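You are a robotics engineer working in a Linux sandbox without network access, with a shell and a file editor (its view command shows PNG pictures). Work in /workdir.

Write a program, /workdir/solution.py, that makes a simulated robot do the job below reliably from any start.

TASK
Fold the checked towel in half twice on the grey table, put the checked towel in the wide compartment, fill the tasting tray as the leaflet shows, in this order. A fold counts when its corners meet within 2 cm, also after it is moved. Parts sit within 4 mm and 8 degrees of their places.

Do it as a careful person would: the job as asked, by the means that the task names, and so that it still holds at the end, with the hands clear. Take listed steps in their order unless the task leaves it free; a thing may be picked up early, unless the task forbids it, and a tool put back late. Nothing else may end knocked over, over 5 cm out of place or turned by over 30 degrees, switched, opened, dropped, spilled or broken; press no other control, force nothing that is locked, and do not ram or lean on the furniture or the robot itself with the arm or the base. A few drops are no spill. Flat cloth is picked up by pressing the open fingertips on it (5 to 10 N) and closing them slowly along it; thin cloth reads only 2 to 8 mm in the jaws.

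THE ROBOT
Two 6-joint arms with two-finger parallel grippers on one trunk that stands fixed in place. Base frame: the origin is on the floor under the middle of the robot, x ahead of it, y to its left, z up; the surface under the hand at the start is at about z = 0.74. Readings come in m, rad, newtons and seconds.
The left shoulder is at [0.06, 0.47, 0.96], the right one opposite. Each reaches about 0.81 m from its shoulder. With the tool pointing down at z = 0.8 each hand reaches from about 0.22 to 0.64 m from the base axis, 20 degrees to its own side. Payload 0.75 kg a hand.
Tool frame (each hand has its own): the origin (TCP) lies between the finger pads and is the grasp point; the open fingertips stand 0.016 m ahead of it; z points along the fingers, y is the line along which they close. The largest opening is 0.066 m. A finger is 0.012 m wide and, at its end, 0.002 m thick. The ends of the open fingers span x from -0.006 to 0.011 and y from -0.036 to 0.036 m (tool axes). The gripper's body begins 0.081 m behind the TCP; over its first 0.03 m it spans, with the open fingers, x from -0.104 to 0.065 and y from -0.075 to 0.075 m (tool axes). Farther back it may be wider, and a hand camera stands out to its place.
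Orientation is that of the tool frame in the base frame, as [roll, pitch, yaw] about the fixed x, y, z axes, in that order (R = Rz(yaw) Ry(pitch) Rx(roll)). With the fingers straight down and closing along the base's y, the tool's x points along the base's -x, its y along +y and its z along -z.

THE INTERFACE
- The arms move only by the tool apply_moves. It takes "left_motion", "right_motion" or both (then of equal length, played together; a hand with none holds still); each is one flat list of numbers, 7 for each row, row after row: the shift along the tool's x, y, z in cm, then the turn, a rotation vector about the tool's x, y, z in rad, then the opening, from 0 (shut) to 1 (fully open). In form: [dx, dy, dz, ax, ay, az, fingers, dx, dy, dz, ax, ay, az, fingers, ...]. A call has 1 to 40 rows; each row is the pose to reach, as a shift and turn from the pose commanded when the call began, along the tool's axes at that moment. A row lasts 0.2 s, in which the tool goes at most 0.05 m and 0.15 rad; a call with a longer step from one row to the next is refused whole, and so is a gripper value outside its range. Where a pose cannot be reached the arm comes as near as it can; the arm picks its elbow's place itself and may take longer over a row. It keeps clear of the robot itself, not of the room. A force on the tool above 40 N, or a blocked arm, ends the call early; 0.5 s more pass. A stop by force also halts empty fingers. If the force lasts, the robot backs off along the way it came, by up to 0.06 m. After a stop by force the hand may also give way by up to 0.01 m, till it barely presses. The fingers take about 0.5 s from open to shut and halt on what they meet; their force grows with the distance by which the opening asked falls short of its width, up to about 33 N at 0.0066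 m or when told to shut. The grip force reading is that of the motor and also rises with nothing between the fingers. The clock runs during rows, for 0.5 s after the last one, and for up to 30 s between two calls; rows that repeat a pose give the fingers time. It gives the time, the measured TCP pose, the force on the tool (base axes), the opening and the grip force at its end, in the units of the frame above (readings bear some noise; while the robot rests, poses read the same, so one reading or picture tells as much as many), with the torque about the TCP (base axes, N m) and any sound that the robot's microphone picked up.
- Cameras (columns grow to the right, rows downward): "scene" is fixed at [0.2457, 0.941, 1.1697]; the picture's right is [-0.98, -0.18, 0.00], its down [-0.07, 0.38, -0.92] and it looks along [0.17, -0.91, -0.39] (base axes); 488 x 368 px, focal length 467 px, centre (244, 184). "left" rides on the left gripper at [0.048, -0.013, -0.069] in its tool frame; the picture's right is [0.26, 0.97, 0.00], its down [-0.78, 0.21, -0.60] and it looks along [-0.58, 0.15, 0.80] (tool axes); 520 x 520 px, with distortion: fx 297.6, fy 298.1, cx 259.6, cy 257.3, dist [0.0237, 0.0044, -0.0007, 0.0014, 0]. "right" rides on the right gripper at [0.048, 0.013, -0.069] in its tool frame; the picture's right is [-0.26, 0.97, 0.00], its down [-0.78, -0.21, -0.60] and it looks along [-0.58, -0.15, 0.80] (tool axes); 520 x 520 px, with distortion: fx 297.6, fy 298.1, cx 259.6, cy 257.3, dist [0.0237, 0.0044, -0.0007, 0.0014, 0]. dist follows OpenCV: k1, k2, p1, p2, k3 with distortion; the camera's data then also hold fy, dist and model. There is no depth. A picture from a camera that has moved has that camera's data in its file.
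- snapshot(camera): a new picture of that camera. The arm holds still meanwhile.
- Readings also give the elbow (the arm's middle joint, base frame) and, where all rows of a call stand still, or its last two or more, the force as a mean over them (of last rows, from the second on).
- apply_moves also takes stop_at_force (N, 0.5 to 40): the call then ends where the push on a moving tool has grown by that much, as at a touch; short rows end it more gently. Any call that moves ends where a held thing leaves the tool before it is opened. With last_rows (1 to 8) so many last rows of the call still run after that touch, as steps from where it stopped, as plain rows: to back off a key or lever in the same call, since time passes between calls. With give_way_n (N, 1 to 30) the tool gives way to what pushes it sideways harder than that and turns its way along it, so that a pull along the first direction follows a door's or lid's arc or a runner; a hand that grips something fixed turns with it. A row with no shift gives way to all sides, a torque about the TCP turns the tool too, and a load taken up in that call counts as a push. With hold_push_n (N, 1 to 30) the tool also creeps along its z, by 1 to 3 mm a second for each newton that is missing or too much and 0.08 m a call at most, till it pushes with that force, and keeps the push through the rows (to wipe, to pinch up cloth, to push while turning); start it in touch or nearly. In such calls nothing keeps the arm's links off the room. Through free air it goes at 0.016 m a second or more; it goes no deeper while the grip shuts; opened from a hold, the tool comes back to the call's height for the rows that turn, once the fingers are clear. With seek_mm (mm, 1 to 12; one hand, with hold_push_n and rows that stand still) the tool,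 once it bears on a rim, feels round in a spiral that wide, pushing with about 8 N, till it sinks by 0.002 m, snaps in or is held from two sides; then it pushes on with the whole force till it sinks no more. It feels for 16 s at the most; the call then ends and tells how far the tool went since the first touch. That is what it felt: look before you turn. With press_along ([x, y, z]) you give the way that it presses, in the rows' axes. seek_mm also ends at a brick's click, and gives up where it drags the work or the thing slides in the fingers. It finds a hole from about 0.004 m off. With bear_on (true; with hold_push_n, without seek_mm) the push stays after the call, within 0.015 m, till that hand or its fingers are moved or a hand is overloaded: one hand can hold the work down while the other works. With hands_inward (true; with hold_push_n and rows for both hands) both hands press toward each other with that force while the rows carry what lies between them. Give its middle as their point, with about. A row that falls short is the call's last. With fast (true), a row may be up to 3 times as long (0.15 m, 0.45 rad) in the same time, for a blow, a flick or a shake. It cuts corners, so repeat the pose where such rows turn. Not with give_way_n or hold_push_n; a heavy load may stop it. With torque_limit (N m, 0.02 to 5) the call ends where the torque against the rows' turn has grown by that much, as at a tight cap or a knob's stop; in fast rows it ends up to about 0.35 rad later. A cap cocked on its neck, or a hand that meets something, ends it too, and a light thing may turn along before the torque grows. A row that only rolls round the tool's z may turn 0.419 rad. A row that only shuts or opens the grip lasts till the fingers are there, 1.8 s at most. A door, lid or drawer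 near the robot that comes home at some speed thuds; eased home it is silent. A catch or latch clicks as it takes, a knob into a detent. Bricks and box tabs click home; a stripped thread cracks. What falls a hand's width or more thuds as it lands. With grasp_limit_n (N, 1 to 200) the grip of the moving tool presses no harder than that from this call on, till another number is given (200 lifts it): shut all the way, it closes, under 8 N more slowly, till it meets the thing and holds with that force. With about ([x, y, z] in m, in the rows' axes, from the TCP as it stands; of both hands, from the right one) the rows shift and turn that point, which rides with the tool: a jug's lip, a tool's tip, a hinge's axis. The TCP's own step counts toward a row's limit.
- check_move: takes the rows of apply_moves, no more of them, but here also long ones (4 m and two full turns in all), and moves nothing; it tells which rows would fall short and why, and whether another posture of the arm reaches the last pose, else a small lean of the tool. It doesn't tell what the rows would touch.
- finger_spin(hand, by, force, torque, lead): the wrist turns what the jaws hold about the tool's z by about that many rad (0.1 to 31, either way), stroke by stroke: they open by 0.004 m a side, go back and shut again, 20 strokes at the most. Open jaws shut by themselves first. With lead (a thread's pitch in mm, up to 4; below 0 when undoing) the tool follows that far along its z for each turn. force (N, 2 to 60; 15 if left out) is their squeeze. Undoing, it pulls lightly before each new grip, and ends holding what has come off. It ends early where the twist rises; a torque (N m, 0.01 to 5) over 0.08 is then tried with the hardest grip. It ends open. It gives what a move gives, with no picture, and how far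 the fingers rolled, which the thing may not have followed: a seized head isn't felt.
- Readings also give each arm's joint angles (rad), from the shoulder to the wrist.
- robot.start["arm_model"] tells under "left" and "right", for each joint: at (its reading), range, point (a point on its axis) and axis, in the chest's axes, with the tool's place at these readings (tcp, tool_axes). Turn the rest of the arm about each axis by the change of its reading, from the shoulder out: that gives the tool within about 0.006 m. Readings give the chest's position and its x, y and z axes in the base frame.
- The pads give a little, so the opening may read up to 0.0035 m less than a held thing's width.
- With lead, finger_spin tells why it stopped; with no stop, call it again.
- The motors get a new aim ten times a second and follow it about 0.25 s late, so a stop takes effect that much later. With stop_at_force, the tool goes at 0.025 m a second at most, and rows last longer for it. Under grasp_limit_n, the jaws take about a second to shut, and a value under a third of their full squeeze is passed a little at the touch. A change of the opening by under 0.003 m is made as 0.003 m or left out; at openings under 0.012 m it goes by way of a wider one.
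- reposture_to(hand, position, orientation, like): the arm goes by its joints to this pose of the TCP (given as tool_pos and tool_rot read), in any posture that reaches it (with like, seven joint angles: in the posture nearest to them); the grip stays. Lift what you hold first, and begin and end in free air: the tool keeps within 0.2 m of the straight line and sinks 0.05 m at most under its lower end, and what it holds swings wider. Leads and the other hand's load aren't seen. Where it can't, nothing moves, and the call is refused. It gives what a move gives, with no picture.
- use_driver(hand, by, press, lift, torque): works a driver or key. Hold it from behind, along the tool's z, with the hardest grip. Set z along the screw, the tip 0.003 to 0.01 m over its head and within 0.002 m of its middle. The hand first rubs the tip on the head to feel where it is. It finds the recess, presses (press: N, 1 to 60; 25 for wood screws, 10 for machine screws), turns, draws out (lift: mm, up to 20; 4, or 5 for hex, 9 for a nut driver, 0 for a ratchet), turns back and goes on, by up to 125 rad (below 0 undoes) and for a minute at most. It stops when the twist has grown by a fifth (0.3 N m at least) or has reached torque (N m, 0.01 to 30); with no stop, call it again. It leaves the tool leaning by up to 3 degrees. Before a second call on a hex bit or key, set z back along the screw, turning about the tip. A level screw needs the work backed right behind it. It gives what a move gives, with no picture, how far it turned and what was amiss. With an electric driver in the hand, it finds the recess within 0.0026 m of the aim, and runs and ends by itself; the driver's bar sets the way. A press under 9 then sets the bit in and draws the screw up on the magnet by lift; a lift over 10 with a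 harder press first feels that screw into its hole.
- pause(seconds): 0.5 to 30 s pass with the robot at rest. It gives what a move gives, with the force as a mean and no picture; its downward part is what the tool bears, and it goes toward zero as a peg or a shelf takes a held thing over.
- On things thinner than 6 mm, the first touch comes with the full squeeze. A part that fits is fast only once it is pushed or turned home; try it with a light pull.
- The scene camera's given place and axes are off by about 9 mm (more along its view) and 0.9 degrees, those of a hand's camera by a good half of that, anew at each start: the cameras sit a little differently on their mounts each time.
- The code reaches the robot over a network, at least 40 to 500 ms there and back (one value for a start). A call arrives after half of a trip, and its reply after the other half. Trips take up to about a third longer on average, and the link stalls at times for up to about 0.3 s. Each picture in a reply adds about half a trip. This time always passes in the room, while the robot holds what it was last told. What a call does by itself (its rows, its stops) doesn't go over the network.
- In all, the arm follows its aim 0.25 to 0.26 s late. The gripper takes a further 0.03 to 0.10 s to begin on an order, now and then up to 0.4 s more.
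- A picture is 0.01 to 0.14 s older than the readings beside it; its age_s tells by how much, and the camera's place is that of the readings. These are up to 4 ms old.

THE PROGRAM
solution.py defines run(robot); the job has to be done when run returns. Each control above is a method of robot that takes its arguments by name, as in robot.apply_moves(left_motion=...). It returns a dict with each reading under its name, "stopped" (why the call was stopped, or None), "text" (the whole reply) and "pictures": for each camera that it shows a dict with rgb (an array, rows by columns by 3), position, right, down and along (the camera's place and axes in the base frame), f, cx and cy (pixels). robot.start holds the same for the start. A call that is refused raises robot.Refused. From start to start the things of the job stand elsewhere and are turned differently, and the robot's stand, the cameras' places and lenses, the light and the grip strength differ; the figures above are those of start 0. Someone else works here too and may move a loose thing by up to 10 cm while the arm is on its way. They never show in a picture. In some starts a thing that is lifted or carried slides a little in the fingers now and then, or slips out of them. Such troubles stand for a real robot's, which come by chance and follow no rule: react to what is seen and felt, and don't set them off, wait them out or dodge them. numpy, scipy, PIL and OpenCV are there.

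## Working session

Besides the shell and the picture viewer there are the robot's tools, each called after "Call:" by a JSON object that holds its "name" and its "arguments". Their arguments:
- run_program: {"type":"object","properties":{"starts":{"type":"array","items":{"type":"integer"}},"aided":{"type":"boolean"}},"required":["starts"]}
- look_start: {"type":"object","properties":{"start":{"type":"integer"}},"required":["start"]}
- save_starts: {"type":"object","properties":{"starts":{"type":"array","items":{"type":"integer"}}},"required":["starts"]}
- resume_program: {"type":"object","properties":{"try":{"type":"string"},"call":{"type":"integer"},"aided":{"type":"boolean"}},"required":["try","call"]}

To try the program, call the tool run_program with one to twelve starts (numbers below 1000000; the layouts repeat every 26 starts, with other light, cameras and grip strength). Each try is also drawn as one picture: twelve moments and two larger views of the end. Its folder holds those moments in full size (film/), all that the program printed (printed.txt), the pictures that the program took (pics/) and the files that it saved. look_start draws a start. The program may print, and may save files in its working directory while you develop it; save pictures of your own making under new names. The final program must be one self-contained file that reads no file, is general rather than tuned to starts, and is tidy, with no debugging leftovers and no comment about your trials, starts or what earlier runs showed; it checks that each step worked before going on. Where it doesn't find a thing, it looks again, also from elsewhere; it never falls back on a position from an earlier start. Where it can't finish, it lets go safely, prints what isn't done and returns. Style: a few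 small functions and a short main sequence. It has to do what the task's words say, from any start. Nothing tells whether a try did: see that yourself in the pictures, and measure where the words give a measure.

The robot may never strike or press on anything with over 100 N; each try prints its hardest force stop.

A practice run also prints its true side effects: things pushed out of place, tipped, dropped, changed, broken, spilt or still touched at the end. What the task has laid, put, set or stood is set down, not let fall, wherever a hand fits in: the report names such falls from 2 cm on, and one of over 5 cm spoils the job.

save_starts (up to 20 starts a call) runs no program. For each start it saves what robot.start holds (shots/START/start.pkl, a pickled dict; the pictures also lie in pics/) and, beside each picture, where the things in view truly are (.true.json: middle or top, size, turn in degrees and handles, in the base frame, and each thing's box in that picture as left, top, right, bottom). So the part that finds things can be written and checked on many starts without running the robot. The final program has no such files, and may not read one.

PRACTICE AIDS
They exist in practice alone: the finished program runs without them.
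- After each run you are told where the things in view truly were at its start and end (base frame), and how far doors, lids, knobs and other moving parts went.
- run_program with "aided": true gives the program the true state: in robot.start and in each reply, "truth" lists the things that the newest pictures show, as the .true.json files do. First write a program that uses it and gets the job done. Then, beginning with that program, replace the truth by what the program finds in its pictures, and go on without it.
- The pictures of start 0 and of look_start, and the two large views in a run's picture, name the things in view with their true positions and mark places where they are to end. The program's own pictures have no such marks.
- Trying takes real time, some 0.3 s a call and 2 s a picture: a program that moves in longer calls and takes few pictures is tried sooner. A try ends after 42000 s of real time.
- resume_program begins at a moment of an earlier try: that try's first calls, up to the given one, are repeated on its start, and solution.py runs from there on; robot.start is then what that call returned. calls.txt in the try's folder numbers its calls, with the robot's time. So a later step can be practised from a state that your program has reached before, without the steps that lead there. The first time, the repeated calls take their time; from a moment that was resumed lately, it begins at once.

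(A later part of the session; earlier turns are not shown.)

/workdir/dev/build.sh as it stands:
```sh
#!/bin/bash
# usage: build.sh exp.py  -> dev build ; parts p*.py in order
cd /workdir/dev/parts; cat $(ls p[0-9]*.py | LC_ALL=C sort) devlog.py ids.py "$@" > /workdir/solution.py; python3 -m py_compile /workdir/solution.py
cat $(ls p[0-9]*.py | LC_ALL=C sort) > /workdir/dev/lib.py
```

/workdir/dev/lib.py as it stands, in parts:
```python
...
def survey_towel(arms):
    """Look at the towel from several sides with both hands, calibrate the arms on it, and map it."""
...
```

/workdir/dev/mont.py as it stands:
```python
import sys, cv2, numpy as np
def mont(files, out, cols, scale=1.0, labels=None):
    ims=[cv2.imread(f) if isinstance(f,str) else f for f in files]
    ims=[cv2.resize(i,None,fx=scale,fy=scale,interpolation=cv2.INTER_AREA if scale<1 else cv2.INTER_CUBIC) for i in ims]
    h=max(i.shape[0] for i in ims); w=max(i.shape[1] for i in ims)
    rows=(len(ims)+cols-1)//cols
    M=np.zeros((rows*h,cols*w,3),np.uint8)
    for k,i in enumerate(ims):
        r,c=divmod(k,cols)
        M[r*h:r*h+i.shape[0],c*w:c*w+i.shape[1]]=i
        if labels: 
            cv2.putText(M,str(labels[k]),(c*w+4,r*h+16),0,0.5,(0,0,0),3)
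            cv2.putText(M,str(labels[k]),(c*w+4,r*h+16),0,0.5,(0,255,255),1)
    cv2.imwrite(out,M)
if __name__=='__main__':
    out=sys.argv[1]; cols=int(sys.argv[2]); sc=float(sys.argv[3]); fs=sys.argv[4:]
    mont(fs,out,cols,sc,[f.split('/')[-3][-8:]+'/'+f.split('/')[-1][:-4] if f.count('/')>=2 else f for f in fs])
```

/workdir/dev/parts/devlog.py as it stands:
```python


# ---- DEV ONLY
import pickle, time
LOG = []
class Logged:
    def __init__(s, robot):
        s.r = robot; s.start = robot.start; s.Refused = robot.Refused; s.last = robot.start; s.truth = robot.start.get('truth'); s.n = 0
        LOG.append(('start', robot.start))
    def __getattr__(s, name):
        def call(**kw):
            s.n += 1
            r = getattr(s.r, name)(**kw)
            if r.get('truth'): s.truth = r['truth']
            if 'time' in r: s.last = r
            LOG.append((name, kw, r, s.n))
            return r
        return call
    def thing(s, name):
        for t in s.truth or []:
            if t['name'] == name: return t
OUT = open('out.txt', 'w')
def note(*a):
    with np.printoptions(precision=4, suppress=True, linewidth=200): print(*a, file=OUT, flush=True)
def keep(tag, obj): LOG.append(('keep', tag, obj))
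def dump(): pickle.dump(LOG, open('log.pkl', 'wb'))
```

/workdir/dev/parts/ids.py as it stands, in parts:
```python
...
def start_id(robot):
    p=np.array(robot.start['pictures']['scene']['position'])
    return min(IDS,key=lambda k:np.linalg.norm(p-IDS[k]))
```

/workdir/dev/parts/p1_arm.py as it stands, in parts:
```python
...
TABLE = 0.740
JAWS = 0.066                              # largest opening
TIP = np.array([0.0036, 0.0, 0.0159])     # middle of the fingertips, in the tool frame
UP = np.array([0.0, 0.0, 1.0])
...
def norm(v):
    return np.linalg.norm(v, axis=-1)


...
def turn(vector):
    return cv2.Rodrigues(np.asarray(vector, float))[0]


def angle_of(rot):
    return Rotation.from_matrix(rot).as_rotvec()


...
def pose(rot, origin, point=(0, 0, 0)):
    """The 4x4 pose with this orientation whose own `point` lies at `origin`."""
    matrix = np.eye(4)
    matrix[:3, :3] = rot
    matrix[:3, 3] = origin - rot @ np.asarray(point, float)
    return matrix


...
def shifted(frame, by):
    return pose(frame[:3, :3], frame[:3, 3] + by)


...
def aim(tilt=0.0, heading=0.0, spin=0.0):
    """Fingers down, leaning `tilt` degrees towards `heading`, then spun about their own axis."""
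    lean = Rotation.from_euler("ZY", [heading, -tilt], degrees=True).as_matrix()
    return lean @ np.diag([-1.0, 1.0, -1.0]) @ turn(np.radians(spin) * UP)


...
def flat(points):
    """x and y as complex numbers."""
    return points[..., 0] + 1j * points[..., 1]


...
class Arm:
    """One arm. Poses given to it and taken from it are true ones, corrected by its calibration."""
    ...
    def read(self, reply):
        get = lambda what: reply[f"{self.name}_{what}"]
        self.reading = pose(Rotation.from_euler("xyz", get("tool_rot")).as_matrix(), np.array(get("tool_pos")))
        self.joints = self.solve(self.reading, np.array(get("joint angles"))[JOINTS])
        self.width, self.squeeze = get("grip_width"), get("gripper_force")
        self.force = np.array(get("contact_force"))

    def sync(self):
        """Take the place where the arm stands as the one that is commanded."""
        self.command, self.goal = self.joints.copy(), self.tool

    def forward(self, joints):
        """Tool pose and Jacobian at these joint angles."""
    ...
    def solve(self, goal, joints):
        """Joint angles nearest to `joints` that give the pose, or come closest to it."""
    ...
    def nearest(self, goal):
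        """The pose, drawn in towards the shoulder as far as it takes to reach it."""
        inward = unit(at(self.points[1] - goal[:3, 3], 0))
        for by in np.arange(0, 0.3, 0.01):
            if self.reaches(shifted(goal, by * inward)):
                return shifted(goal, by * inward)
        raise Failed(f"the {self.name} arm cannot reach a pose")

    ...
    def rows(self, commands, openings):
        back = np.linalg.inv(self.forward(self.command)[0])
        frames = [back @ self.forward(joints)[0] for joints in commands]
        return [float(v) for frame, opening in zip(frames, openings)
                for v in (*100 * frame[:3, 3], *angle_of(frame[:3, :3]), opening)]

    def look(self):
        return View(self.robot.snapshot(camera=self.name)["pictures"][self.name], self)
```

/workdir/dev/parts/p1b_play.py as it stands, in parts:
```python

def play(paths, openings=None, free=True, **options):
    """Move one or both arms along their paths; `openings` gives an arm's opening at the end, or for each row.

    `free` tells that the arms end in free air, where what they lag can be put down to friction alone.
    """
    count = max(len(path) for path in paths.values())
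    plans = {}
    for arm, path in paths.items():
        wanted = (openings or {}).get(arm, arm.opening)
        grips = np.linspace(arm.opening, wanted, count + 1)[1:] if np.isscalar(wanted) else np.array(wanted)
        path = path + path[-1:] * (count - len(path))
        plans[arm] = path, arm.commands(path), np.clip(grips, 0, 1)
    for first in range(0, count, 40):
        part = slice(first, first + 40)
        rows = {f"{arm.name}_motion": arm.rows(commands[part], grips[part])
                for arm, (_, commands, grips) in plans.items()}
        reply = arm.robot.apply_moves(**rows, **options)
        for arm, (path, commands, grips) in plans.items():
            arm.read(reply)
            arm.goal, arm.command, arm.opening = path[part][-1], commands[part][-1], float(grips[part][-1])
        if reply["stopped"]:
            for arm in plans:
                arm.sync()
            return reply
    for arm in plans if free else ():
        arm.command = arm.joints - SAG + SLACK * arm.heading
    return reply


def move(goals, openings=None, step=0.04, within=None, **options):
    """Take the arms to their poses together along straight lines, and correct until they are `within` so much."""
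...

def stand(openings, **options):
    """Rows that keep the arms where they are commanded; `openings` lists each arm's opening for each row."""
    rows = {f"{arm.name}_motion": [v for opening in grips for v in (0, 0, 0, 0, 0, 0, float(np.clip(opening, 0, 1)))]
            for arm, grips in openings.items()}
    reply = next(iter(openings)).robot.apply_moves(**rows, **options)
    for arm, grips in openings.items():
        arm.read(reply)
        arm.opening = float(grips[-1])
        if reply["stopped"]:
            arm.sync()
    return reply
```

```bash
cd /workdir/runs; for s in 0 1 2 3 4 5 6 7; do grep -v '^ press\|^Trace\|^  File\|^    \|^$' 008_start$s/out.txt | sed -E 's/\[array.*//; s/\[\[.*\]\]//' | cut -c1-130; done
```

```text
0 A 1 7 1 plain 0
 close None [0.0025, 0.0028] 
fold1 60.0 top 0.756 open 0.53  gaps [12, 8, 403, 403, 410, 396]
mid (0.365+0.01564748708330331j) true far edge (0.438+0.013999999999999999j)
 close None [0.0028] 
lift 81.8 top 0.817 open 0.44  gaps [21, 17, 353, 330, 346, 337]
hang 85.8 top 1.005 open 0.1  gaps [23, 61, 28, 48, 61, 41]
  forces 
^^^^^^^^^^^^^^^^^^^^^^^^^^^^^^^^^^^^^^^^^^^^^^^^^^^^^^^^^^^^^^^^^^^^^^^^^^^^^^^^^^^^^^^^^^^^^^^^^^^^^^^^^^^^^^^^^^^^^^^^^^^^^^^^^^
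<run_path>.Failed: the right arm cannot reach a pose
1 A 0.7 7 2 plain 1
 close None [0.0023, 0.005] 
fold1 65.6 top 0.755 open 0.52  gaps [11, 9, 400, 402, 409, 393]
mid (0.365+0.020110456447002822j) true far edge (0.435+0.013999999999999999j)
 close None [0.0027] 
lift 88.3 top 0.79 open 0.49  gaps [15, 27, 383, 350, 361, 372]
hang 92.4 top 0.989 open 0.11  gaps [119, 70, 138, 33, 121, 100]
  forces 
^^^^^^^^^^^^^^^^^^^^^^^^^^^^^^^^^^^^^^^^^^^^^^^^^^^^^^^^^^^^^^^^^^^^^^^^^^^^^^^^^^^^^^^^^^^^^^^^^^^^^^^^^^^^^^^^^^^^^^^^^^^^^^^^^^
<run_path>.Failed: the right arm cannot reach a pose
2 A 1 10 1 plain 0
 close stopped in row 10 (right hand): the held thing left the tool; the commanded pose is now the measured one [0.0054, 0.005] 
 close None [0.0019, 0.0021] 
fold1 61.1 top 0.756 open 0.53  gaps [13, 9, 401, 402, 408, 395]
mid (0.365+0.0313318118657145j) true far edge (0.432+0.02575000000000001j)
 close None [0.005] 
lift 81.7 top 0.805 open 0.43  gaps [16, 7, 341, 332, 343, 330]
hot(robot, 'hang'); note('  forces', [a.force for a in goals], [a.width for a in goals])
<run_path>.Failed: the right arm cannot reach a pose
3 B 1 7 1 plain 1
 close stopped in row 10 (right hand): the held thing left the tool; the commanded pose is now the measured one [0.0045, 0.0047] 
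 close None [0.0022, 0.002] 
fold1 79.0 top 0.757 open 0.53  gaps [14, 8, 400, 402, 408, 394]
mid (0.365+0.016982436569448756j) true far edge (0.4355+0.010499999999999995j)
 close None [0.0085, 0.0079] 
lift 104.6 top 0.795 open 0.44  gaps [26, 7, 345, 331, 350, 326]
hang 109.2 top 0.985 open 0.09  gaps [84, 41, 64, 48, 105, 37]
  forces 
turned 114.4 top 0.985 open 0.1  gaps [107, 49, 80, 42, 127, 50]
laid 123.3 top 0.776 open 0.29  gaps [112, 73, 53, 20, 123, 67]
fold2 134.3 top 0.779 open 0.31  gaps [111, 72, 53, 21, 122, 65]
 close None [0.0068] 
hang 162.8 top 0.995 open 0.1  gaps [54, 78, 114, 174, 153, 128]
end 180.8 top 0.781 open 0.32  gaps [23, 79, 117, 112, 129, 96]
4 B 0.7 7 2 plain 0
 close None [0.002, 0.002] 
fold1 65.8 top 0.756 open 0.54  gaps [14, 10, 399, 402, 408, 393]
mid (0.365+0.017359348937864838j) true far edge (0.4275+0.013249999999999998j)
 close None [0.0057, 0.0022] 
lift 94.0 top 0.79 open 0.48  gaps [53, 8, 374, 340, 378, 336]
hang 98.2 top 0.981 open 0.13  gaps [142, 147, 74, 33, 117, 179]
  forces 
turned 103.0 top 0.98 open 0.14  gaps [159, 142, 53, 50, 125, 185]
laid 111.5 top 0.79 open 0.32  gaps [142, 199, 91, 31, 118, 227]
fold2 126.9 top 0.789 open 0.35  gaps [144, 200, 91, 31, 118, 229]
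 close None [0.002] 
hang 149.5 top 0.867 open 0.27  gaps [139, 133, 16, 67, 127, 143]
end 162.0 top 0.792 open 0.33  gaps [48, 20, 234, 202, 228, 211]
5 B 0.8 10 1 plain 1
 close None [0.0022, 0.0029] 
fold1 62.1 top 0.757 open 0.54  gaps [9, 15, 400, 400, 408, 392]
mid (0.365-0.0189906156290421j) true far edge (0.42525-0.022000000000000006j)
 close None [0.0, 0.0022] 
lift 85.2 top 0.787 open 0.48  gaps [14, 8, 385, 374, 386, 373]
shot(robot, 'hang'); note('  forces', [a.force for a in goals], [a.width for a in goals])
<run_path>.Failed: the left arm cannot reach a pose
6 B 0.8 7 2 plain 0
 close stopped in row 10 (right hand): the held thing left the tool; the commanded pose is now the measured one [0.0048, 0.0051] 
 close None [0.0018, 0.0019] 
fold1 67.5 top 0.778 open 0.58  gaps [18, 273, 338, 305, 321, 321]
mid (0.41000000000000003+0.016215261204474335j) true far edge (0.50525-0.057j)
 close None [0.0382, 0.0398] 
lift 84.7 top 0.788 open 0.55  gaps [21, 265, 338, 296, 317, 320]
shot(robot, 'hang'); note('  forces', [a.force for a in goals], [a.width for a in goals])
<run_path>.Failed: the left arm cannot reach a pose
7 B 0.7 10 1 plain 1
 close None [0.0021, 0.0021] 
fold1 66.5 top 0.756 open 0.53  gaps [18, 10, 402, 403, 410, 395]
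mid (0.365+0.022367678051788742j) true far edge (0.43725+0.012749999999999997j)
 close stopped in row 5 (left hand): the held thing left the tool; the commanded pose is now the measured one [0.0207, 0.0204] 
 close stopped in row 3 (left hand): the held thing left the tool; the commanded pose is now the measured one [0.0021, 0.0051] 
 close None [0.0021, 0.0033] 
lift 96.6 top 0.789 open 0.46  gaps [47, 11, 369, 340, 373, 337]
hang 100.9 top 0.991 open 0.09  gaps [90, 100, 21, 41, 97, 93]
  forces 
turned 106.1 top 0.982 open 0.1  gaps [81, 89, 19, 45, 93, 78]
laid 114.7 top 0.774 open 0.25  gaps [97, 78, 13, 51, 69, 99]
fold2 126.3 top 0.776 open 0.26  gaps [103, 84, 12, 52, 78, 102]
 close None [0.0039] 
hang 151.4 top 0.999 open 0.13  gaps [89, 54, 39, 140, 61, 124]
end 169.6 top 0.792 open 0.24  gaps [42, 38, 16, 55, 45, 28]
```

```bash
cd /workdir/runs; python3 ../dev/mont.py ../dev/m.png 4 0.8 $(ls 008_start7/pics/*scene.png | tail -8) $(ls 008_start0/pics/*scene.png | tail -3) $(ls 008_start1/pics/*scene.png | tail -1); python3 -c "
import cv2;im=cv2.imread('../dev/m.png');h=im.shape[0]//3;import numpy as np;cv2.imwrite('../dev/m.png',np.vstack([im[k*h:k*h+296] for k in range(3)]))"
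```

```text
(no output)
```

View /workdir/dev/m.png

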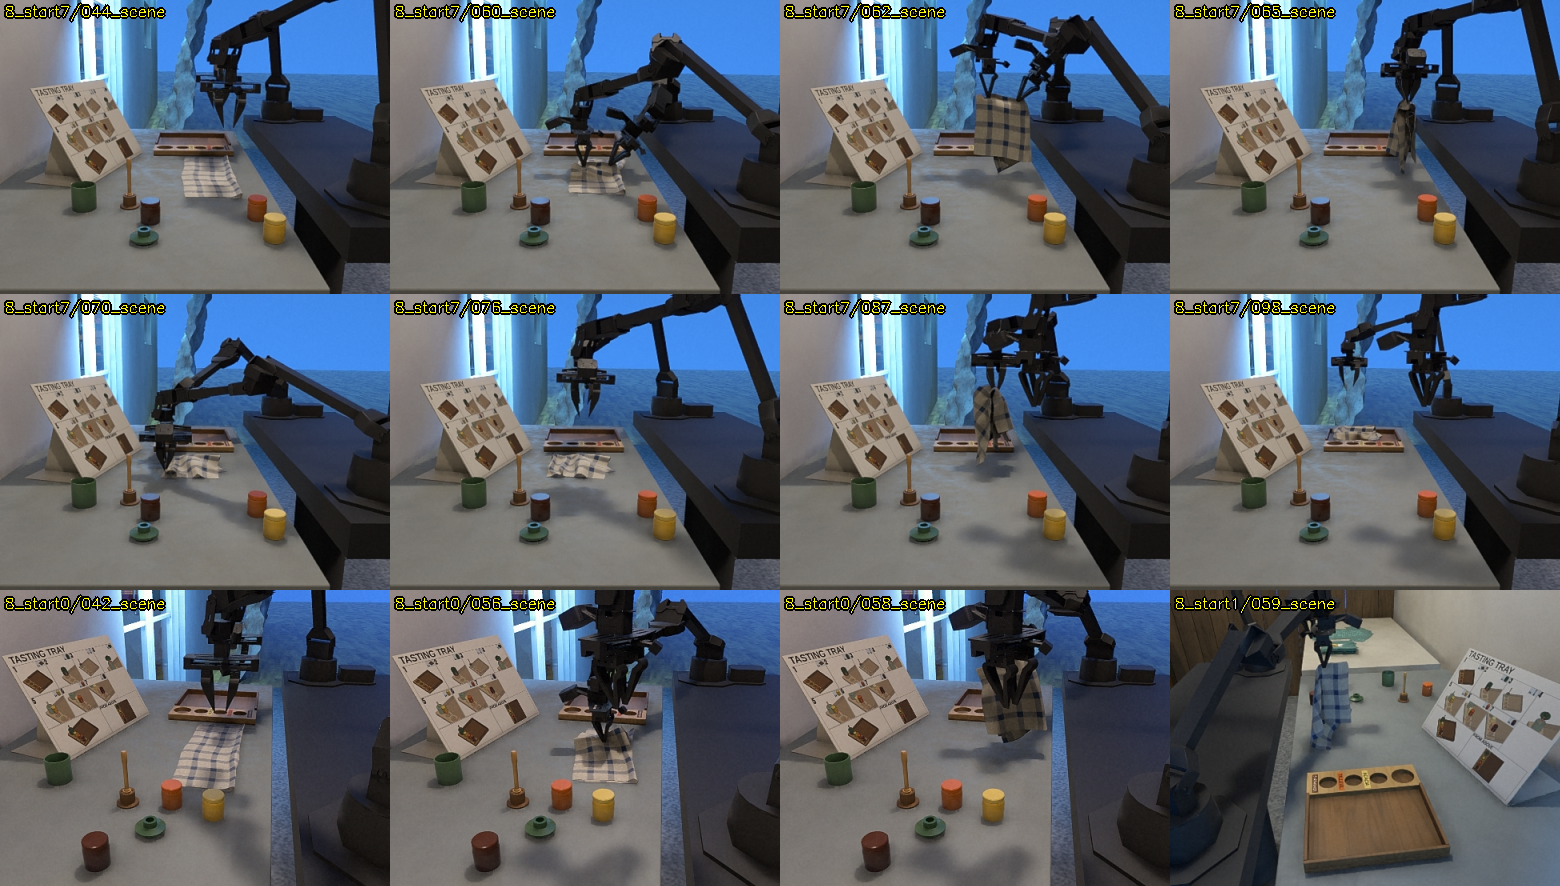

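```bash
cd /workdir/runs
grep -A1 '^hang' 008_start{0,3,7}/out.txt | grep forces | sed -E 's/forces.*\] \[/ [/'; sed -n '2,5p' 008_start6/out.txt | cut -c1-250;  python3 ../dev/mont.py ../dev/m.png 3 1.0 $(ls 008_start3/pics/*scene.png | sed -n '3,4p') $(ls 008_start2/pics/*scene.png | tail -1) $(ls 008_start3/pics/*right.png | sed -n '8p') $(ls 008_start3/pics/*left.png | sed -n '8p')  $(ls 008_start6/pics/*left.png | sed -n '8p')
```

```text
008_start0/out.txt-   [0.0025]
008_start3/out.txt-   [0.0079, 0.0034]
008_start7/out.txt-   [0.0021, 0.003]
 press [array([0.5617, 0.1866, 0.7426]), array([ 0.5538, -0.1554,  0.7425])] [array([-5.8,  3.7, 11.6]), array([-1.2,  0.3, 11.6])]
 close stopped in row 10 (right hand): the held thing left the tool; the commanded pose is now the measured one [0.0048, 0.0051] [array([0.5631, 0.1848, 0.7423]), array([ 0.5542, -0.1544,  0.7442])] [array([ 4.5, -2.6,  2.5]), array([-12.4,  -7.7,   
 close None [0.0018, 0.0019] [array([0.5717, 0.1825, 0.7424]), array([ 0.5598, -0.151 ,  0.7427])] [array([-3.2,  2.8,  9.2]), array([10.1,  6.4,  9.8])]
fold1 67.5 top 0.778 open 0.58 [[463, -206, 741], [468, -188, 741], [674, 37, 741], [416, 129, 742]] gaps [18, 273, 338, 305, 321, 321]
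```

View /workdir/dev/m.png

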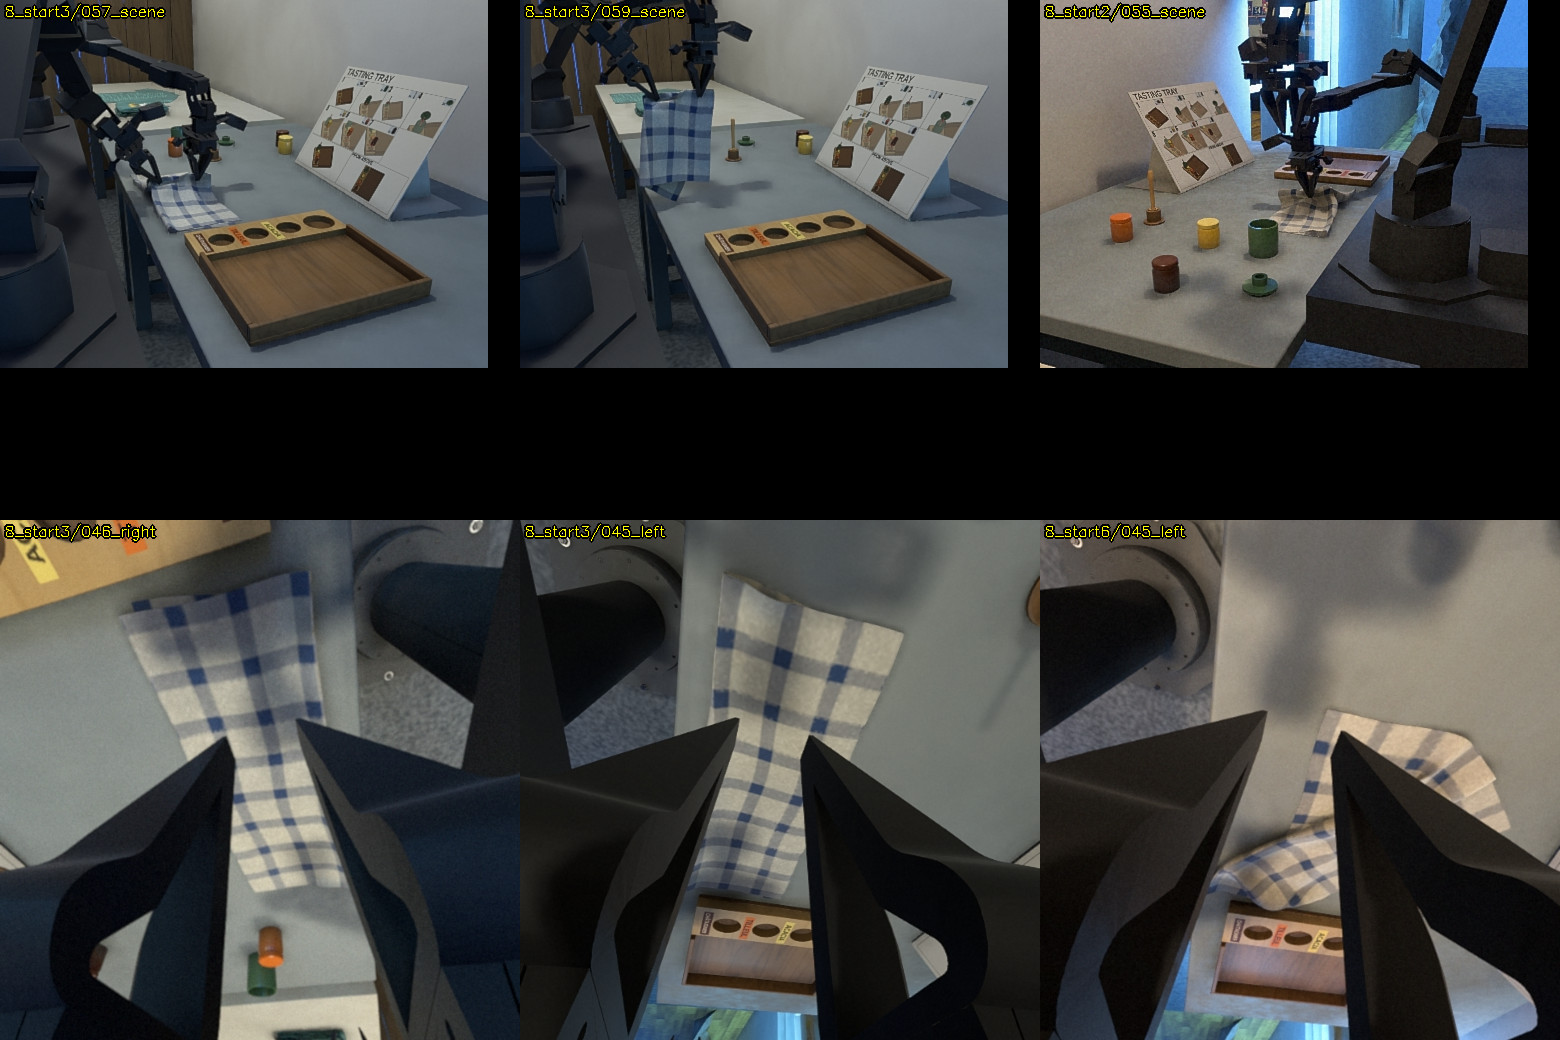

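```bash
cd /workdir/dev; python3 - <<'EOF'
p='/workdir/dev/parts/p1b_play.py'; s=open(p).read()
s=s[:s.index('def stand')]+'''def rub(openings, paths=None, **options):
    """Rows for arms that bear on something: an opening for each row, and poses that keep the present push."""
    rows = {}
    for arm, grips in openings.items():
        path = (paths or {}).get(arm, [arm.goal])
        frames = [np.linalg.inv(arm.goal) @ path[min(k, len(path) - 1)] for k in range(len(grips))]
        rows[f"{arm.name}_motion"] = as_rows(frames, grips)
        arm.command = arm.solve(arm.forward(arm.command)[0] @ frames[-1], arm.command)
        arm.goal, arm.opening = arm.goal @ frames[-1], float(np.clip(grips[-1], 0, 1))
    reply = arm.robot.apply_moves(**rows, **options)
    for arm in openings:
        arm.read(reply)
        if reply["stopped"]:
            arm.sync()
    return reply
'''
s=s.replace('''def play(paths''','''def as_rows(frames, openings):
    return [round(float(v), 5) for frame, opening in zip(frames, np.clip(openings, 0, 1))
            for v in (*100 * frame[:3, 3], *angle_of(frame[:3, :3]), opening)]


def play(paths''',1)
open(p,'w').write(s)
p='/workdir/dev/parts/p1_arm.py'; s=open(p).read()
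old=s[s.index("        frames = [back @"):s.index("    def look(self)")]
s=s.replace(old,'''        return as_rows([back @ self.forward(joints)[0] for joints in commands], openings)

''')
open(p,'w').write(s)
EOF
cat > parts/cloth0.py <<'EOF'
def xyz(c, z): return np.array([c.real, c.imag, z])
def corners(robot): return np.array(robot.thing('checked towel')['own_corners'])
def tw(robot, tag):
    t = robot.thing('checked towel'); c = corners(robot)
    note(tag, robot.last['time'], 'top', t['top_z'], 'open', t['lies_open'], 'gaps', [int(1000*norm(c[i]-c[j])) for i, j in ((0,1),(2,3),(0,3),(1,2),(0,2),(1,3))], '|', (c*1000).astype(int).tolist())
def shot(robot, tag): robot.snapshot(camera='scene'); tw(robot, tag)
def pinch(robot, goals, opening, force):
    move({a: shifted(g, .010*UP) for a, g in goals.items()}, {a: opening for a in goals}, within=.003)
    move(goals, step=.004, free=False)
    rub({a: [opening]*6 for a in goals}, hold_push_n=force)
    for k in range(3):
        n = max(3, int(14*max(a.width for a in goals)/JAWS))
        r = rub({a: np.r_[np.linspace(a.width/JAWS, 0, n+1)[1:], 0, 0, 0] for a in goals}, hold_push_n=force)
        note(' close', (r['stopped'] or '')[:30], [a.width for a in goals])
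        if not r['stopped']: break
        rub({a: [a.width/JAWS]*6 for a in goals}, hold_push_n=force)
def carry(goals, mid, ways, step=.012):
    for xy, z, yaw in ways:
        frame = pose(turn(np.radians(yaw)*UP), xyz(xy, TABLE+z), xyz(mid, TABLE))
        r = move({a: frame@g for a, g in goals.items()}, step=step)
        if r['stopped'] or min(a.width for a in goals) < .001: note('  carry', z, r['stopped'], [a.width for a in goals])
def letgo(arms, opening=.35):
    rub({a: np.linspace(0, opening, 4)[1:] for a in arms})
    move({a: shifted(a.goal, .05*UP) for a in arms}, step=.015)
def fold1(robot, arms, bias=.005, opening=1.0, inset=.028):
    L, R = arms
    sheet = survey_towel(arms); keep('calib', {a.name: (a.offsets, a.remount) for a in arms})
    gauge = np.mean(sheet(np.array([0,.3,.3+.4j,.4j])) - flat(corners(robot)))
    tray = robot.thing('tasting tray')['centre']; x0 = max(tray[0]-.19+.015, .29) + gauge.real
    spots = {a: sheet(.15+bias+.2j+a.side*(.2-inset)*1j) for a in arms}; mid = (spots[L]+spots[R])/2
    yaw = np.degrees(np.angle((spots[L]-spots[R])/1j))
    goals = {a: pose(aim(0, yaw-90*a.side), xyz(spots[a], TABLE+.001), TIP) for a in arms}
    move({a: a.nearest(shifted(g, .14*UP)) for a, g in goals.items()})
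    pinch(robot, goals, opening, 7)
    y = mid.imag*1j
    carry(goals, mid, [(mid, .04, 0), (x0+.175+y, .15, -yaw), (x0+.155+y, .12, -yaw), (x0+.09+y, .055, -yaw), (x0+.028+y, .008, -yaw)])
    letgo(arms, .5); shot(robot, 'fold1')
    return gauge, x0, y
EOF
cat > parts/exp6.py <<'EOF'
VARS = [(.075,0,0,10),(.075,0,0,16),(.075,0,0,25),(.055,0,0,7),(.055,2.5,0,7),(.055,2.5,1,7),(.04,2.5,1,7),(.04,2.5,0,7),(.045,15,1,5),(.04,35,1,5),(.055,0,1,7),(.045,6,1,7)]
def run(robot):
    sid = start_id(robot); robot = Logged(robot)
    arms = L, R = Arm(robot, 'left'), Arm(robot, 'right')
    try:
        gauge, x0, y = fold1(robot, arms)
        for k in range(5):
            vi = ([0,1,2,3,4,7,8,10].index(sid)*3//2 + 5*k) % 12
            overlap, roll, still, force = VARS[vi]
            c = flat(corners(robot)) + gauge; paths = {}; n = 16
            for a, (b, t) in ((R, c[[0,1]]), (L, c[[3,2]])):
                rot = turn(np.radians(roll)*np.array([0,1.,0])) @ aim(0, -90*a.side)   # far finger lower
                outer = np.sign(rot[0,1]); cr = np.cos(np.radians(roll))
                yy = (b.imag+t.imag)/2 - a.side*.022; inner = min(b.real, t.real) - overlap
                paths[a] = [pose(rot, np.array([inner + w*cr + (1-still)*(JAWS-w)/2*cr, yy, TABLE + (.003 if overlap > .07 else .0005)]), TIP + [0, outer*w/2, 0]) for w in np.linspace(JAWS, 0, n+1)]
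            move({a: shifted(p[0], .04*UP) for a, p in paths.items()}, {L: 1, R: 1})
            move({a: shifted(p[0], .012*UP) for a, p in paths.items()}, within=.002)
            move({a: p[0] for a, p in paths.items()}, step=.004, free=False)
            rub({a: [1]*6 for a in arms}, hold_push_n=force)
            grips = np.r_[np.linspace(1, 0, n+1)[1:], 0, 0, 0]
            r = rub({a: grips for a in arms}, {a: p[1:] for a, p in paths.items()}, hold_push_n=force); stop = (r['stopped'] or '')[:18]
            if stop: rub({a: [0]*5 for a in arms})
            w0 = [a.width for a in arms]
            if k == 0: L.look(); R.look()
            move({a: shifted(p[-1], np.array([-.015,0,.07])) for a, p in paths.items()}, step=.012); robot.snapshot(camera='scene')
            z = ((corners(robot)[:,2]-TABLE)*1000).astype(int)
            note('T', vi, 'k', k, 's', sid, 'L bot/top', z[3], z[2], 'R', z[0], z[1], 'w', w0, [a.width for a in arms], 'gap0', int(abs(c[2]-c[3])*1000), int(abs(c[0]-c[1])*1000), stop)
            if k == 0: L.look(); R.look()
            move({a: shifted(p[-1], np.array([.03,0,.008])) for a, p in paths.items()}, step=.012)
            letgo(arms, .6); shot(robot, ' back')
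    except Failed as e:
        import traceback; note(traceback.format_exc()[-700:])
    finally:
        dump()
EOF
./build.sh cloth0.py exp6.py
```

```text
(no output)
```

Call:
{"name": "run_program", "arguments": {"starts": [0,1,2,3,4,7,8,10], "aided": true}}

```text
start 0: the program ran to its end; ended at 192 s after 99 calls; force stops 0; side effects: none; picture: runs/009_start0/film.png
truly, at the start (base frame, m): checked towel middle [0.386, 0.019, 0.741], its own corners [[0.231, -0.188, 0.741], [0.532, -0.186, 0.741], [0.535, 0.216, 0.741], [0.233, 0.214, 0.742]], 100% lying open; grey table top [0.585, -0.05, 0.74], turned -90.0 degrees; wide compartment top [0.41, -0.396, 0.748], turned -90.0 degrees; honey pot middle [0.7, 0.238, 0.77], turned 88.0 degrees; honey dipper middle [0.509, 0.302, 0.803], turned -83.0 degrees; pot lid middle [0.434, 0.385, 0.753], turned 16.0 degrees; pale honey jar middle [0.325, 0.314, 0.765], turned 99.0 degrees; amber honey jar middle [0.415, 0.292, 0.765], turned 18.0 degrees; dark honey jar middle [0.494, 0.485, 0.765], turned 90.0 degrees; tasting tray middle [0.41, -0.355, 0.755], turned -90.0 degrees; dipper stand middle [0.509, 0.302, 0.755], turned -83.0 degrees
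truly, at the end (base frame, m): checked towel middle [0.285, 0.034, 0.752], its own corners [[0.275, -0.151, 0.741], [0.287, -0.153, 0.743], [0.367, 0.191, 0.741], [0.271, 0.184, 0.741]], 32% lying open; grey table top [0.585, -0.05, 0.74], turned -90.0 degrees; honey pot middle [0.7, 0.238, 0.77], turned 88.0 degrees; honey dipper middle [0.509, 0.302, 0.803], turned -83.0 degrees; pot lid middle [0.434, 0.385, 0.753], turned 16.0 degrees; pale honey jar middle [0.325, 0.314, 0.765], turned 99.0 degrees; amber honey jar middle [0.415, 0.292, 0.765], turned 18.0 degrees; dark honey jar middle [0.494, 0.485, 0.765], turned 90.0 degrees; tasting tray middle [0.41, -0.355, 0.755], turned -90.0 degrees; dipper stand middle [0.509, 0.302, 0.755], turned -83.0 degrees

start 1: the program ran to its end; ended at 198 s after 99 calls; force stops 0; side effects: none; picture: runs/009_start1/film.png
truly, at the start (base frame, m): checked towel middle [0.48, 0.02, 0.741], its own corners [[0.328, -0.19, 0.741], [0.629, -0.183, 0.741], [0.625, 0.22, 0.741], [0.324, 0.213, 0.742]], 100% lying open; grey table top [0.585, -0.05, 0.74], turned -90.0 degrees; wide compartment top [0.41, -0.396, 0.748], turned -90.0 degrees; honey pot middle [0.614, 0.449, 0.77], turned -18.0 degrees; honey dipper middle [0.644, 0.265, 0.803], turned -70.0 degrees; pot lid middle [0.452, 0.298, 0.753], turned -119.0 degrees; pale honey jar middle [0.333, 0.37, 0.765], turned 72.0 degrees; amber honey jar middle [0.756, 0.31, 0.765], turned 130.0 degrees; dark honey jar middle [0.284, 0.282, 0.765], turned 132.0 degrees; tasting tray middle [0.41, -0.355, 0.755], turned -90.0 degrees; folded teal t-shirt middle [0.44, 1.047, 0.771], turned -89.0 degrees
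truly, at the end (base frame, m): checked towel middle [0.313, -0.022, 0.746], its own corners [[0.392, -0.192, 0.741], [0.388, -0.16, 0.759], [0.229, 0.15, 0.741], [0.222, 0.148, 0.743]], 39% lying open; grey table top [0.585, -0.05, 0.74], turned -90.0 degrees; wide compartment top [0.41, -0.396, 0.748], turned -90.0 degrees; honey pot middle [0.614, 0.449, 0.77], turned -18.0 degrees; pot lid middle [0.452, 0.298, 0.753], turned -119.0 degrees; pale honey jar middle [0.333, 0.37, 0.765], turned 72.0 degrees; amber honey jar middle [0.756, 0.31, 0.765], turned 130.0 degrees; dark honey jar middle [0.284, 0.282, 0.765], turned 132.0 degrees; tasting tray middle [0.41, -0.355, 0.755], turned -90.0 degrees; tray leaflet middle [0.79, -0.156, 0.873], turned -77.0 degrees

start 2: the program ran to its end; ended at 163 s after 93 calls; force stops 0; side effects: none; picture: runs/009_start2/film.png
truly, at the start (base frame, m): checked towel middle [0.42, 0.031, 0.741], its own corners [[0.262, -0.174, 0.741], [0.563, -0.177, 0.741], [0.572, 0.226, 0.741], [0.27, 0.229, 0.742]], 100% lying open; grey table top [0.585, -0.05, 0.74], turned -90.0 degrees; wide compartment top [0.41, -0.396, 0.748], turned -90.0 degrees; honey pot middle [0.365, 0.304, 0.77], turned -171.0 degrees; honey dipper middle [0.666, 0.231, 0.803], turned -117.0 degrees; pot lid middle [0.309, 0.447, 0.753], turned 61.0 degrees; pale honey jar middle [0.483, 0.307, 0.765], turned 149.0 degrees; amber honey jar middle [0.667, 0.34, 0.765], turned 56.0 degrees; dark honey jar middle [0.457, 0.492, 0.765], turned 52.0 degrees; tasting tray middle [0.41, -0.355, 0.755], turned -90.0 degrees; folded teal t-shirt middle [0.44, 1.047, 0.771], turned -89.0 degrees; folded teal t-shirt middle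 [0.432, 1.05, 0.75], turned -91.0 degrees
truly, at the end (base frame, m): checked towel middle [0.424, 0.039, 0.751], its own corners [[0.513, -0.117, 0.741], [0.497, -0.147, 0.741], [0.352, 0.183, 0.741], [0.396, 0.215, 0.742]], 33% lying open; grey table top [0.585, -0.05, 0.74], turned -90.0 degrees; wide compartment top [0.41, -0.396, 0.748], turned -90.0 degrees; honey pot middle [0.365, 0.304, 0.77], turned -171.0 degrees; honey dipper middle [0.666, 0.231, 0.803], turned -117.0 degrees; pot lid middle [0.309, 0.447, 0.753], turned 61.0 degrees; pale honey jar middle [0.483, 0.307, 0.765], turned 149.0 degrees; amber honey jar middle [0.667, 0.34, 0.765], turned 56.0 degrees; dark honey jar middle [0.457, 0.492, 0.765], turned 52.0 degrees; tasting tray middle [0.41, -0.355, 0.755], turned -90.0 degrees; dipper stand middle [0.666, 0.231, 0.755], turned -117.0 degrees; tray leaflet middle [0.809, -0.189, 0.873], turned -93.0 degrees

start 3: the program ran to its end; ended at 98 s after 49 calls; force stops 0; side effects: none; picture: runs/009_start3/film.png
truly, at the start (base frame, m): checked towel middle [0.488, 0.018, 0.741], its own corners [[0.335, -0.191, 0.741], [0.637, -0.185, 0.741], [0.634, 0.217, 0.741], [0.333, 0.212, 0.742]], 100% lying open; grey table top [0.635, -0.05, 0.74], turned -90.0 degrees; wide compartment top [0.46, -0.396, 0.748], turned -90.0 degrees; honey pot middle [0.486, 0.451, 0.77], turned 77.0 degrees; honey dipper middle [0.536, 0.269, 0.803], turned -107.0 degrees; pot lid middle [0.63, 0.417, 0.753], turned 37.0 degrees; pale honey jar middle [0.763, 0.255, 0.765], turned -23.0 degrees; amber honey jar middle [0.444, 0.35, 0.765], turned -157.0 degrees; dark honey jar middle [0.79, 0.327, 0.765], turned 4.0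 degrees; dipper stand middle [0.536, 0.269, 0.755], turned -107.0 degrees; tasting tray middle [0.46, -0.355, 0.755], turned -90.0 degrees
truly, at the end (base frame, m): checked towel middle [0.411, 0.015, 0.744], its own corners [[0.474, -0.168, 0.757], [0.484, -0.178, 0.758], [0.457, 0.207, 0.749], [0.469, 0.21, 0.741]], 50% lying open; grey table top [0.635, -0.05, 0.74], turned -90.0 degrees; wide compartment top [0.46, -0.396, 0.748], turned -90.0 degrees; honey pot middle [0.486, 0.451, 0.77], turned 77.0 degrees; honey dipper middle [0.536, 0.269, 0.803], turned -107.0 degrees; pot lid middle [0.63, 0.417, 0.753], turned 37.0 degrees; pale honey jar middle [0.763, 0.255, 0.765], turned -23.0 degrees; amber honey jar middle [0.444, 0.35, 0.765], turned -157.0 degrees; dark honey jar middle [0.79, 0.327, 0.765], turned 4.0 degrees; dipper stand middle [0.536, 0.269, 0.755], turned -107.0 degrees; tasting tray middle [0.46, -0.355, 0.755], turned -90.0 degrees; tray leaflet middle [0.826, -0.063, 0.873], turned -93.0 degrees

start 4: the program ran to its end; ended at 137 s after 71 calls; force stops 0; side effects: none; picture: runs/009_start4/film.png
truly, at the start (base frame, m): checked towel middle [0.462, 0.022, 0.741], its own corners [[0.3, -0.18, 0.741], [0.601, -0.188, 0.741], [0.617, 0.215, 0.741], [0.316, 0.223, 0.742]], 100% lying open; grey table top [0.585, -0.05, 0.74], turned -90.0 degrees; wide compartment top [0.41, -0.396, 0.748], turned -90.0 degrees; honey pot middle [0.474, 0.424, 0.77], turned -62.0 degrees; honey dipper middle [0.674, 0.144, 0.803], turned -103.0 degrees; pot lid middle [0.487, 0.31, 0.753], turned 34.0 degrees; pale honey jar middle [0.394, 0.392, 0.765], turned -95.0 degrees; amber honey jar middle [0.397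, 0.304, 0.765], turned -113.0 degrees; dark honey jar middle [0.296, 0.408, 0.765], turned -2.0 degrees; dipper stand middle [0.674, 0.144, 0.755], turned -103.0 degrees; tasting tray middle [0.41, -0.355, 0.755], turned -90.0 degrees
truly, at the end (base frame, m): checked towel middle [0.444, 0.022, 0.745], its own corners [[0.513, -0.172, 0.744], [0.514, -0.168, 0.762], [0.486, 0.214, 0.756], [0.478, 0.207, 0.741]], 48% lying open; grey table top [0.585, -0.05, 0.74], turned -90.0 degrees; wide compartment top [0.41, -0.396, 0.748], turned -90.0 degrees; honey pot middle [0.474, 0.424, 0.77], turned -62.0 degrees; honey dipper middle [0.674, 0.144, 0.803], turned -103.0 degrees; pot lid middle [0.487, 0.31, 0.753], turned 34.0 degrees; pale honey jar middle [0.394, 0.392, 0.765], turned -95.0 degrees; amber honey jar middle [0.397, 0.304, 0.765], turned -113.0 degrees; dark honey jar middle [0.296, 0.408, 0.765], turned -2.0 degrees; tasting tray middle [0.41, -0.355, 0.755], turned -90.0 degrees; dipper stand middle [0.674, 0.144, 0.755], turned -103.0 degrees; tray leaflet middle [0.728, -0.188, 0.873], turned -89.0 degrees

start 7: the program ran to its end; ended at 201 s after 101 calls; force stops 0; side effects: none; picture: runs/009_start7/film.png
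truly, at the start (base frame, m): checked towel middle [0.385, 0.02, 0.741], its own corners [[0.222, -0.181, 0.741], [0.523, -0.191, 0.741], [0.541, 0.211, 0.741], [0.24, 0.221, 0.742]], 100% lying open; grey table top [0.585, -0.05, 0.74], turned -90.0 degrees; wide compartment top [0.41, -0.396, 0.748], turned -90.0 degrees; honey pot middle [0.682, 0.295, 0.77], turned -131.0 degrees; honey dipper middle [0.577, 0.281, 0.803], turned -73.0 degrees; pot lid middle [0.525, 0.463, 0.753], turned 140.0 degrees; pale honey jar middle [0.265, 0.456, 0.765], turned -29.0 degrees; amber honey jar middle [0.281, 0.349, 0.765], turned -156.0 degrees; dark honey jar middle [0.52, 0.371, 0.765], turned 172.0 degrees; tasting tray middle [0.41, -0.355, 0.755], turned -90.0 degrees; tray leaflet middle [0.746, -0.07, 0.873], turned -106.0 degrees; folded teal t-shirt middle [0.44, 1.047, 0.771], turned -89.0 degrees; folded teal t-shirt middle [0.432, 1.05, 0.75], turned -91.0 degrees
truly, at the end (base frame, m): checked towel middle [0.398, 0.042, 0.752], its own corners [[0.369, -0.149, 0.741], [0.35, -0.133, 0.752], [0.409, 0.239, 0.741], [0.441, 0.177, 0.758]], 24% lying open; grey table top [0.585, -0.05, 0.74], turned -90.0 degrees; honey pot middle [0.682, 0.295, 0.77], turned -131.0 degrees; honey dipper middle [0.577, 0.281, 0.803], turned -73.0 degrees; pot lid middle [0.525, 0.463, 0.753], turned 140.0 degrees; pale honey jar middle [0.265, 0.456, 0.765], turned -29.0 degrees; amber honey jar middle [0.281, 0.349, 0.765], turned -156.0 degrees; dark honey jar middle [0.52, 0.371, 0.765], turned 172.0 degrees; dipper stand middle [0.577, 0.281, 0.755], turned -73.0 degrees; tasting tray middle [0.41, -0.355, 0.755], turned -90.0 degrees; tray leaflet middle [0.746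, -0.07, 0.873], turned -106.0 degrees

start 8: the program ran to its end; ended at 172 s after 96 calls; force stops 0; side effects: none; picture: runs/009_start8/film.png
truly, at the start (base frame, m): checked towel middle [0.38, 0.028, 0.741], its own corners [[0.225, -0.179, 0.741], [0.526, -0.177, 0.741], [0.529, 0.225, 0.741], [0.227, 0.223, 0.742]], 100% lying open; grey table top [0.585, -0.05, 0.74], turned -90.0 degrees; wide compartment top [0.41, -0.396, 0.748], turned -90.0 degrees; honey pot middle [0.63, 0.374, 0.77], turned 82.0 degrees; honey dipper middle [0.668, 0.259, 0.803], turned -72.0 degrees; pot lid middle [0.385, 0.382, 0.753], turned -141.0 degrees; pale honey jar middle [0.503, 0.323, 0.765], turned 35.0 degrees; amber honey jar middle [0.291, 0.337, 0.765], turned -97.0 degrees; dark honey jar middle [0.299, 0.424, 0.765], turned 160.0 degrees; tasting tray middle [0.41, -0.355, 0.755], turned -90.0 degrees; folded teal t-shirt middle [0.44, 1.047, 0.771], turned -89.0 degrees; folded teal t-shirt middle [0.432, 1.05, 0.75], turned -91.0 degrees
truly, at the end (base frame, m): checked towel middle [0.427, 0.025, 0.749], its own corners [[0.46, -0.169, 0.741], [0.507, -0.155, 0.741], [0.354, 0.203, 0.742], [0.337, 0.188, 0.744]], 29% lying open; grey table top [0.585, -0.05, 0.74], turned -90.0 degrees; wide compartment top [0.41, -0.396, 0.748], turned -90.0 degrees; honey pot middle [0.63, 0.374, 0.77], turned 82.0 degrees; honey dipper middle [0.668, 0.259, 0.803], turned -72.0 degrees; pot lid middle [0.385, 0.382, 0.753], turned -141.0 degrees; pale honey jar middle [0.503, 0.323, 0.765], turned 35.0 degrees; amber honey jar middle [0.291, 0.337, 0.765], turned -97.0 degrees; dark honey jar middle [0.299, 0.424, 0.765], turned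 160.0 degrees; tasting tray middle [0.41, -0.355, 0.755], turned -90.0 degrees; dipper stand middle [0.668, 0.259, 0.755], turned -72.0 degrees; tray leaflet middle [0.809, -0.109, 0.873], turned -81.0 degrees

start 10: the program ran to its end; ended at 192 s after 99 calls; force stops 0; side effects: none; picture: runs/009_start10/film.png
truly, at the start (base frame, m): checked towel middle [0.452, 0.021, 0.741], its own corners [[0.284, -0.176, 0.741], [0.585, -0.193, 0.741], [0.613, 0.209, 0.741], [0.312, 0.226, 0.742]], 100% lying open; grey table top [0.585, -0.05, 0.74], turned -90.0 degrees; wide compartment top [0.41, -0.396, 0.748], turned -90.0 degrees; honey pot middle [0.518, 0.412, 0.77], turned 23.0 degrees; honey dipper middle [0.709, 0.218, 0.803], turned -79.0 degrees; pot lid middle [0.411, 0.337, 0.753], turned -27.0 degrees; pale honey jar middle [0.432, 0.421, 0.765], turned -64.0 degrees; amber honey jar middle [0.3, 0.295, 0.765], turned 69.0 degrees; dark honey jar middle [0.354, 0.461, 0.765], turned -122.0 degrees; tasting tray middle [0.41, -0.355, 0.755], turned -90.0 degrees
truly, at the end (base frame, m): checked towel middle [0.381, 0.023, 0.75], its own corners [[0.328, -0.159, 0.741], [0.312, -0.163, 0.741], [0.453, 0.176, 0.751], [0.452, 0.182, 0.747]], 33% lying open; honey pot middle [0.518, 0.412, 0.77], turned 23.0 degrees; honey dipper middle [0.709, 0.218, 0.803], turned -79.0 degrees; pot lid middle [0.411, 0.337, 0.753], turned -27.0 degrees; pale honey jar middle [0.432, 0.421, 0.765], turned -64.0 degrees; amber honey jar middle [0.3, 0.295, 0.765], turned 69.0 degrees; dark honey jar middle [0.354, 0.461, 0.765], turned -122.0 degrees; tasting tray middle [0.41, -0.355, 0.755], turned -90.0 degrees; dipper stand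 middle [0.709, 0.218, 0.755], turned -79.0 degrees; tray leaflet middle [0.76, -0.054, 0.873], turned -89.0 degrees
```

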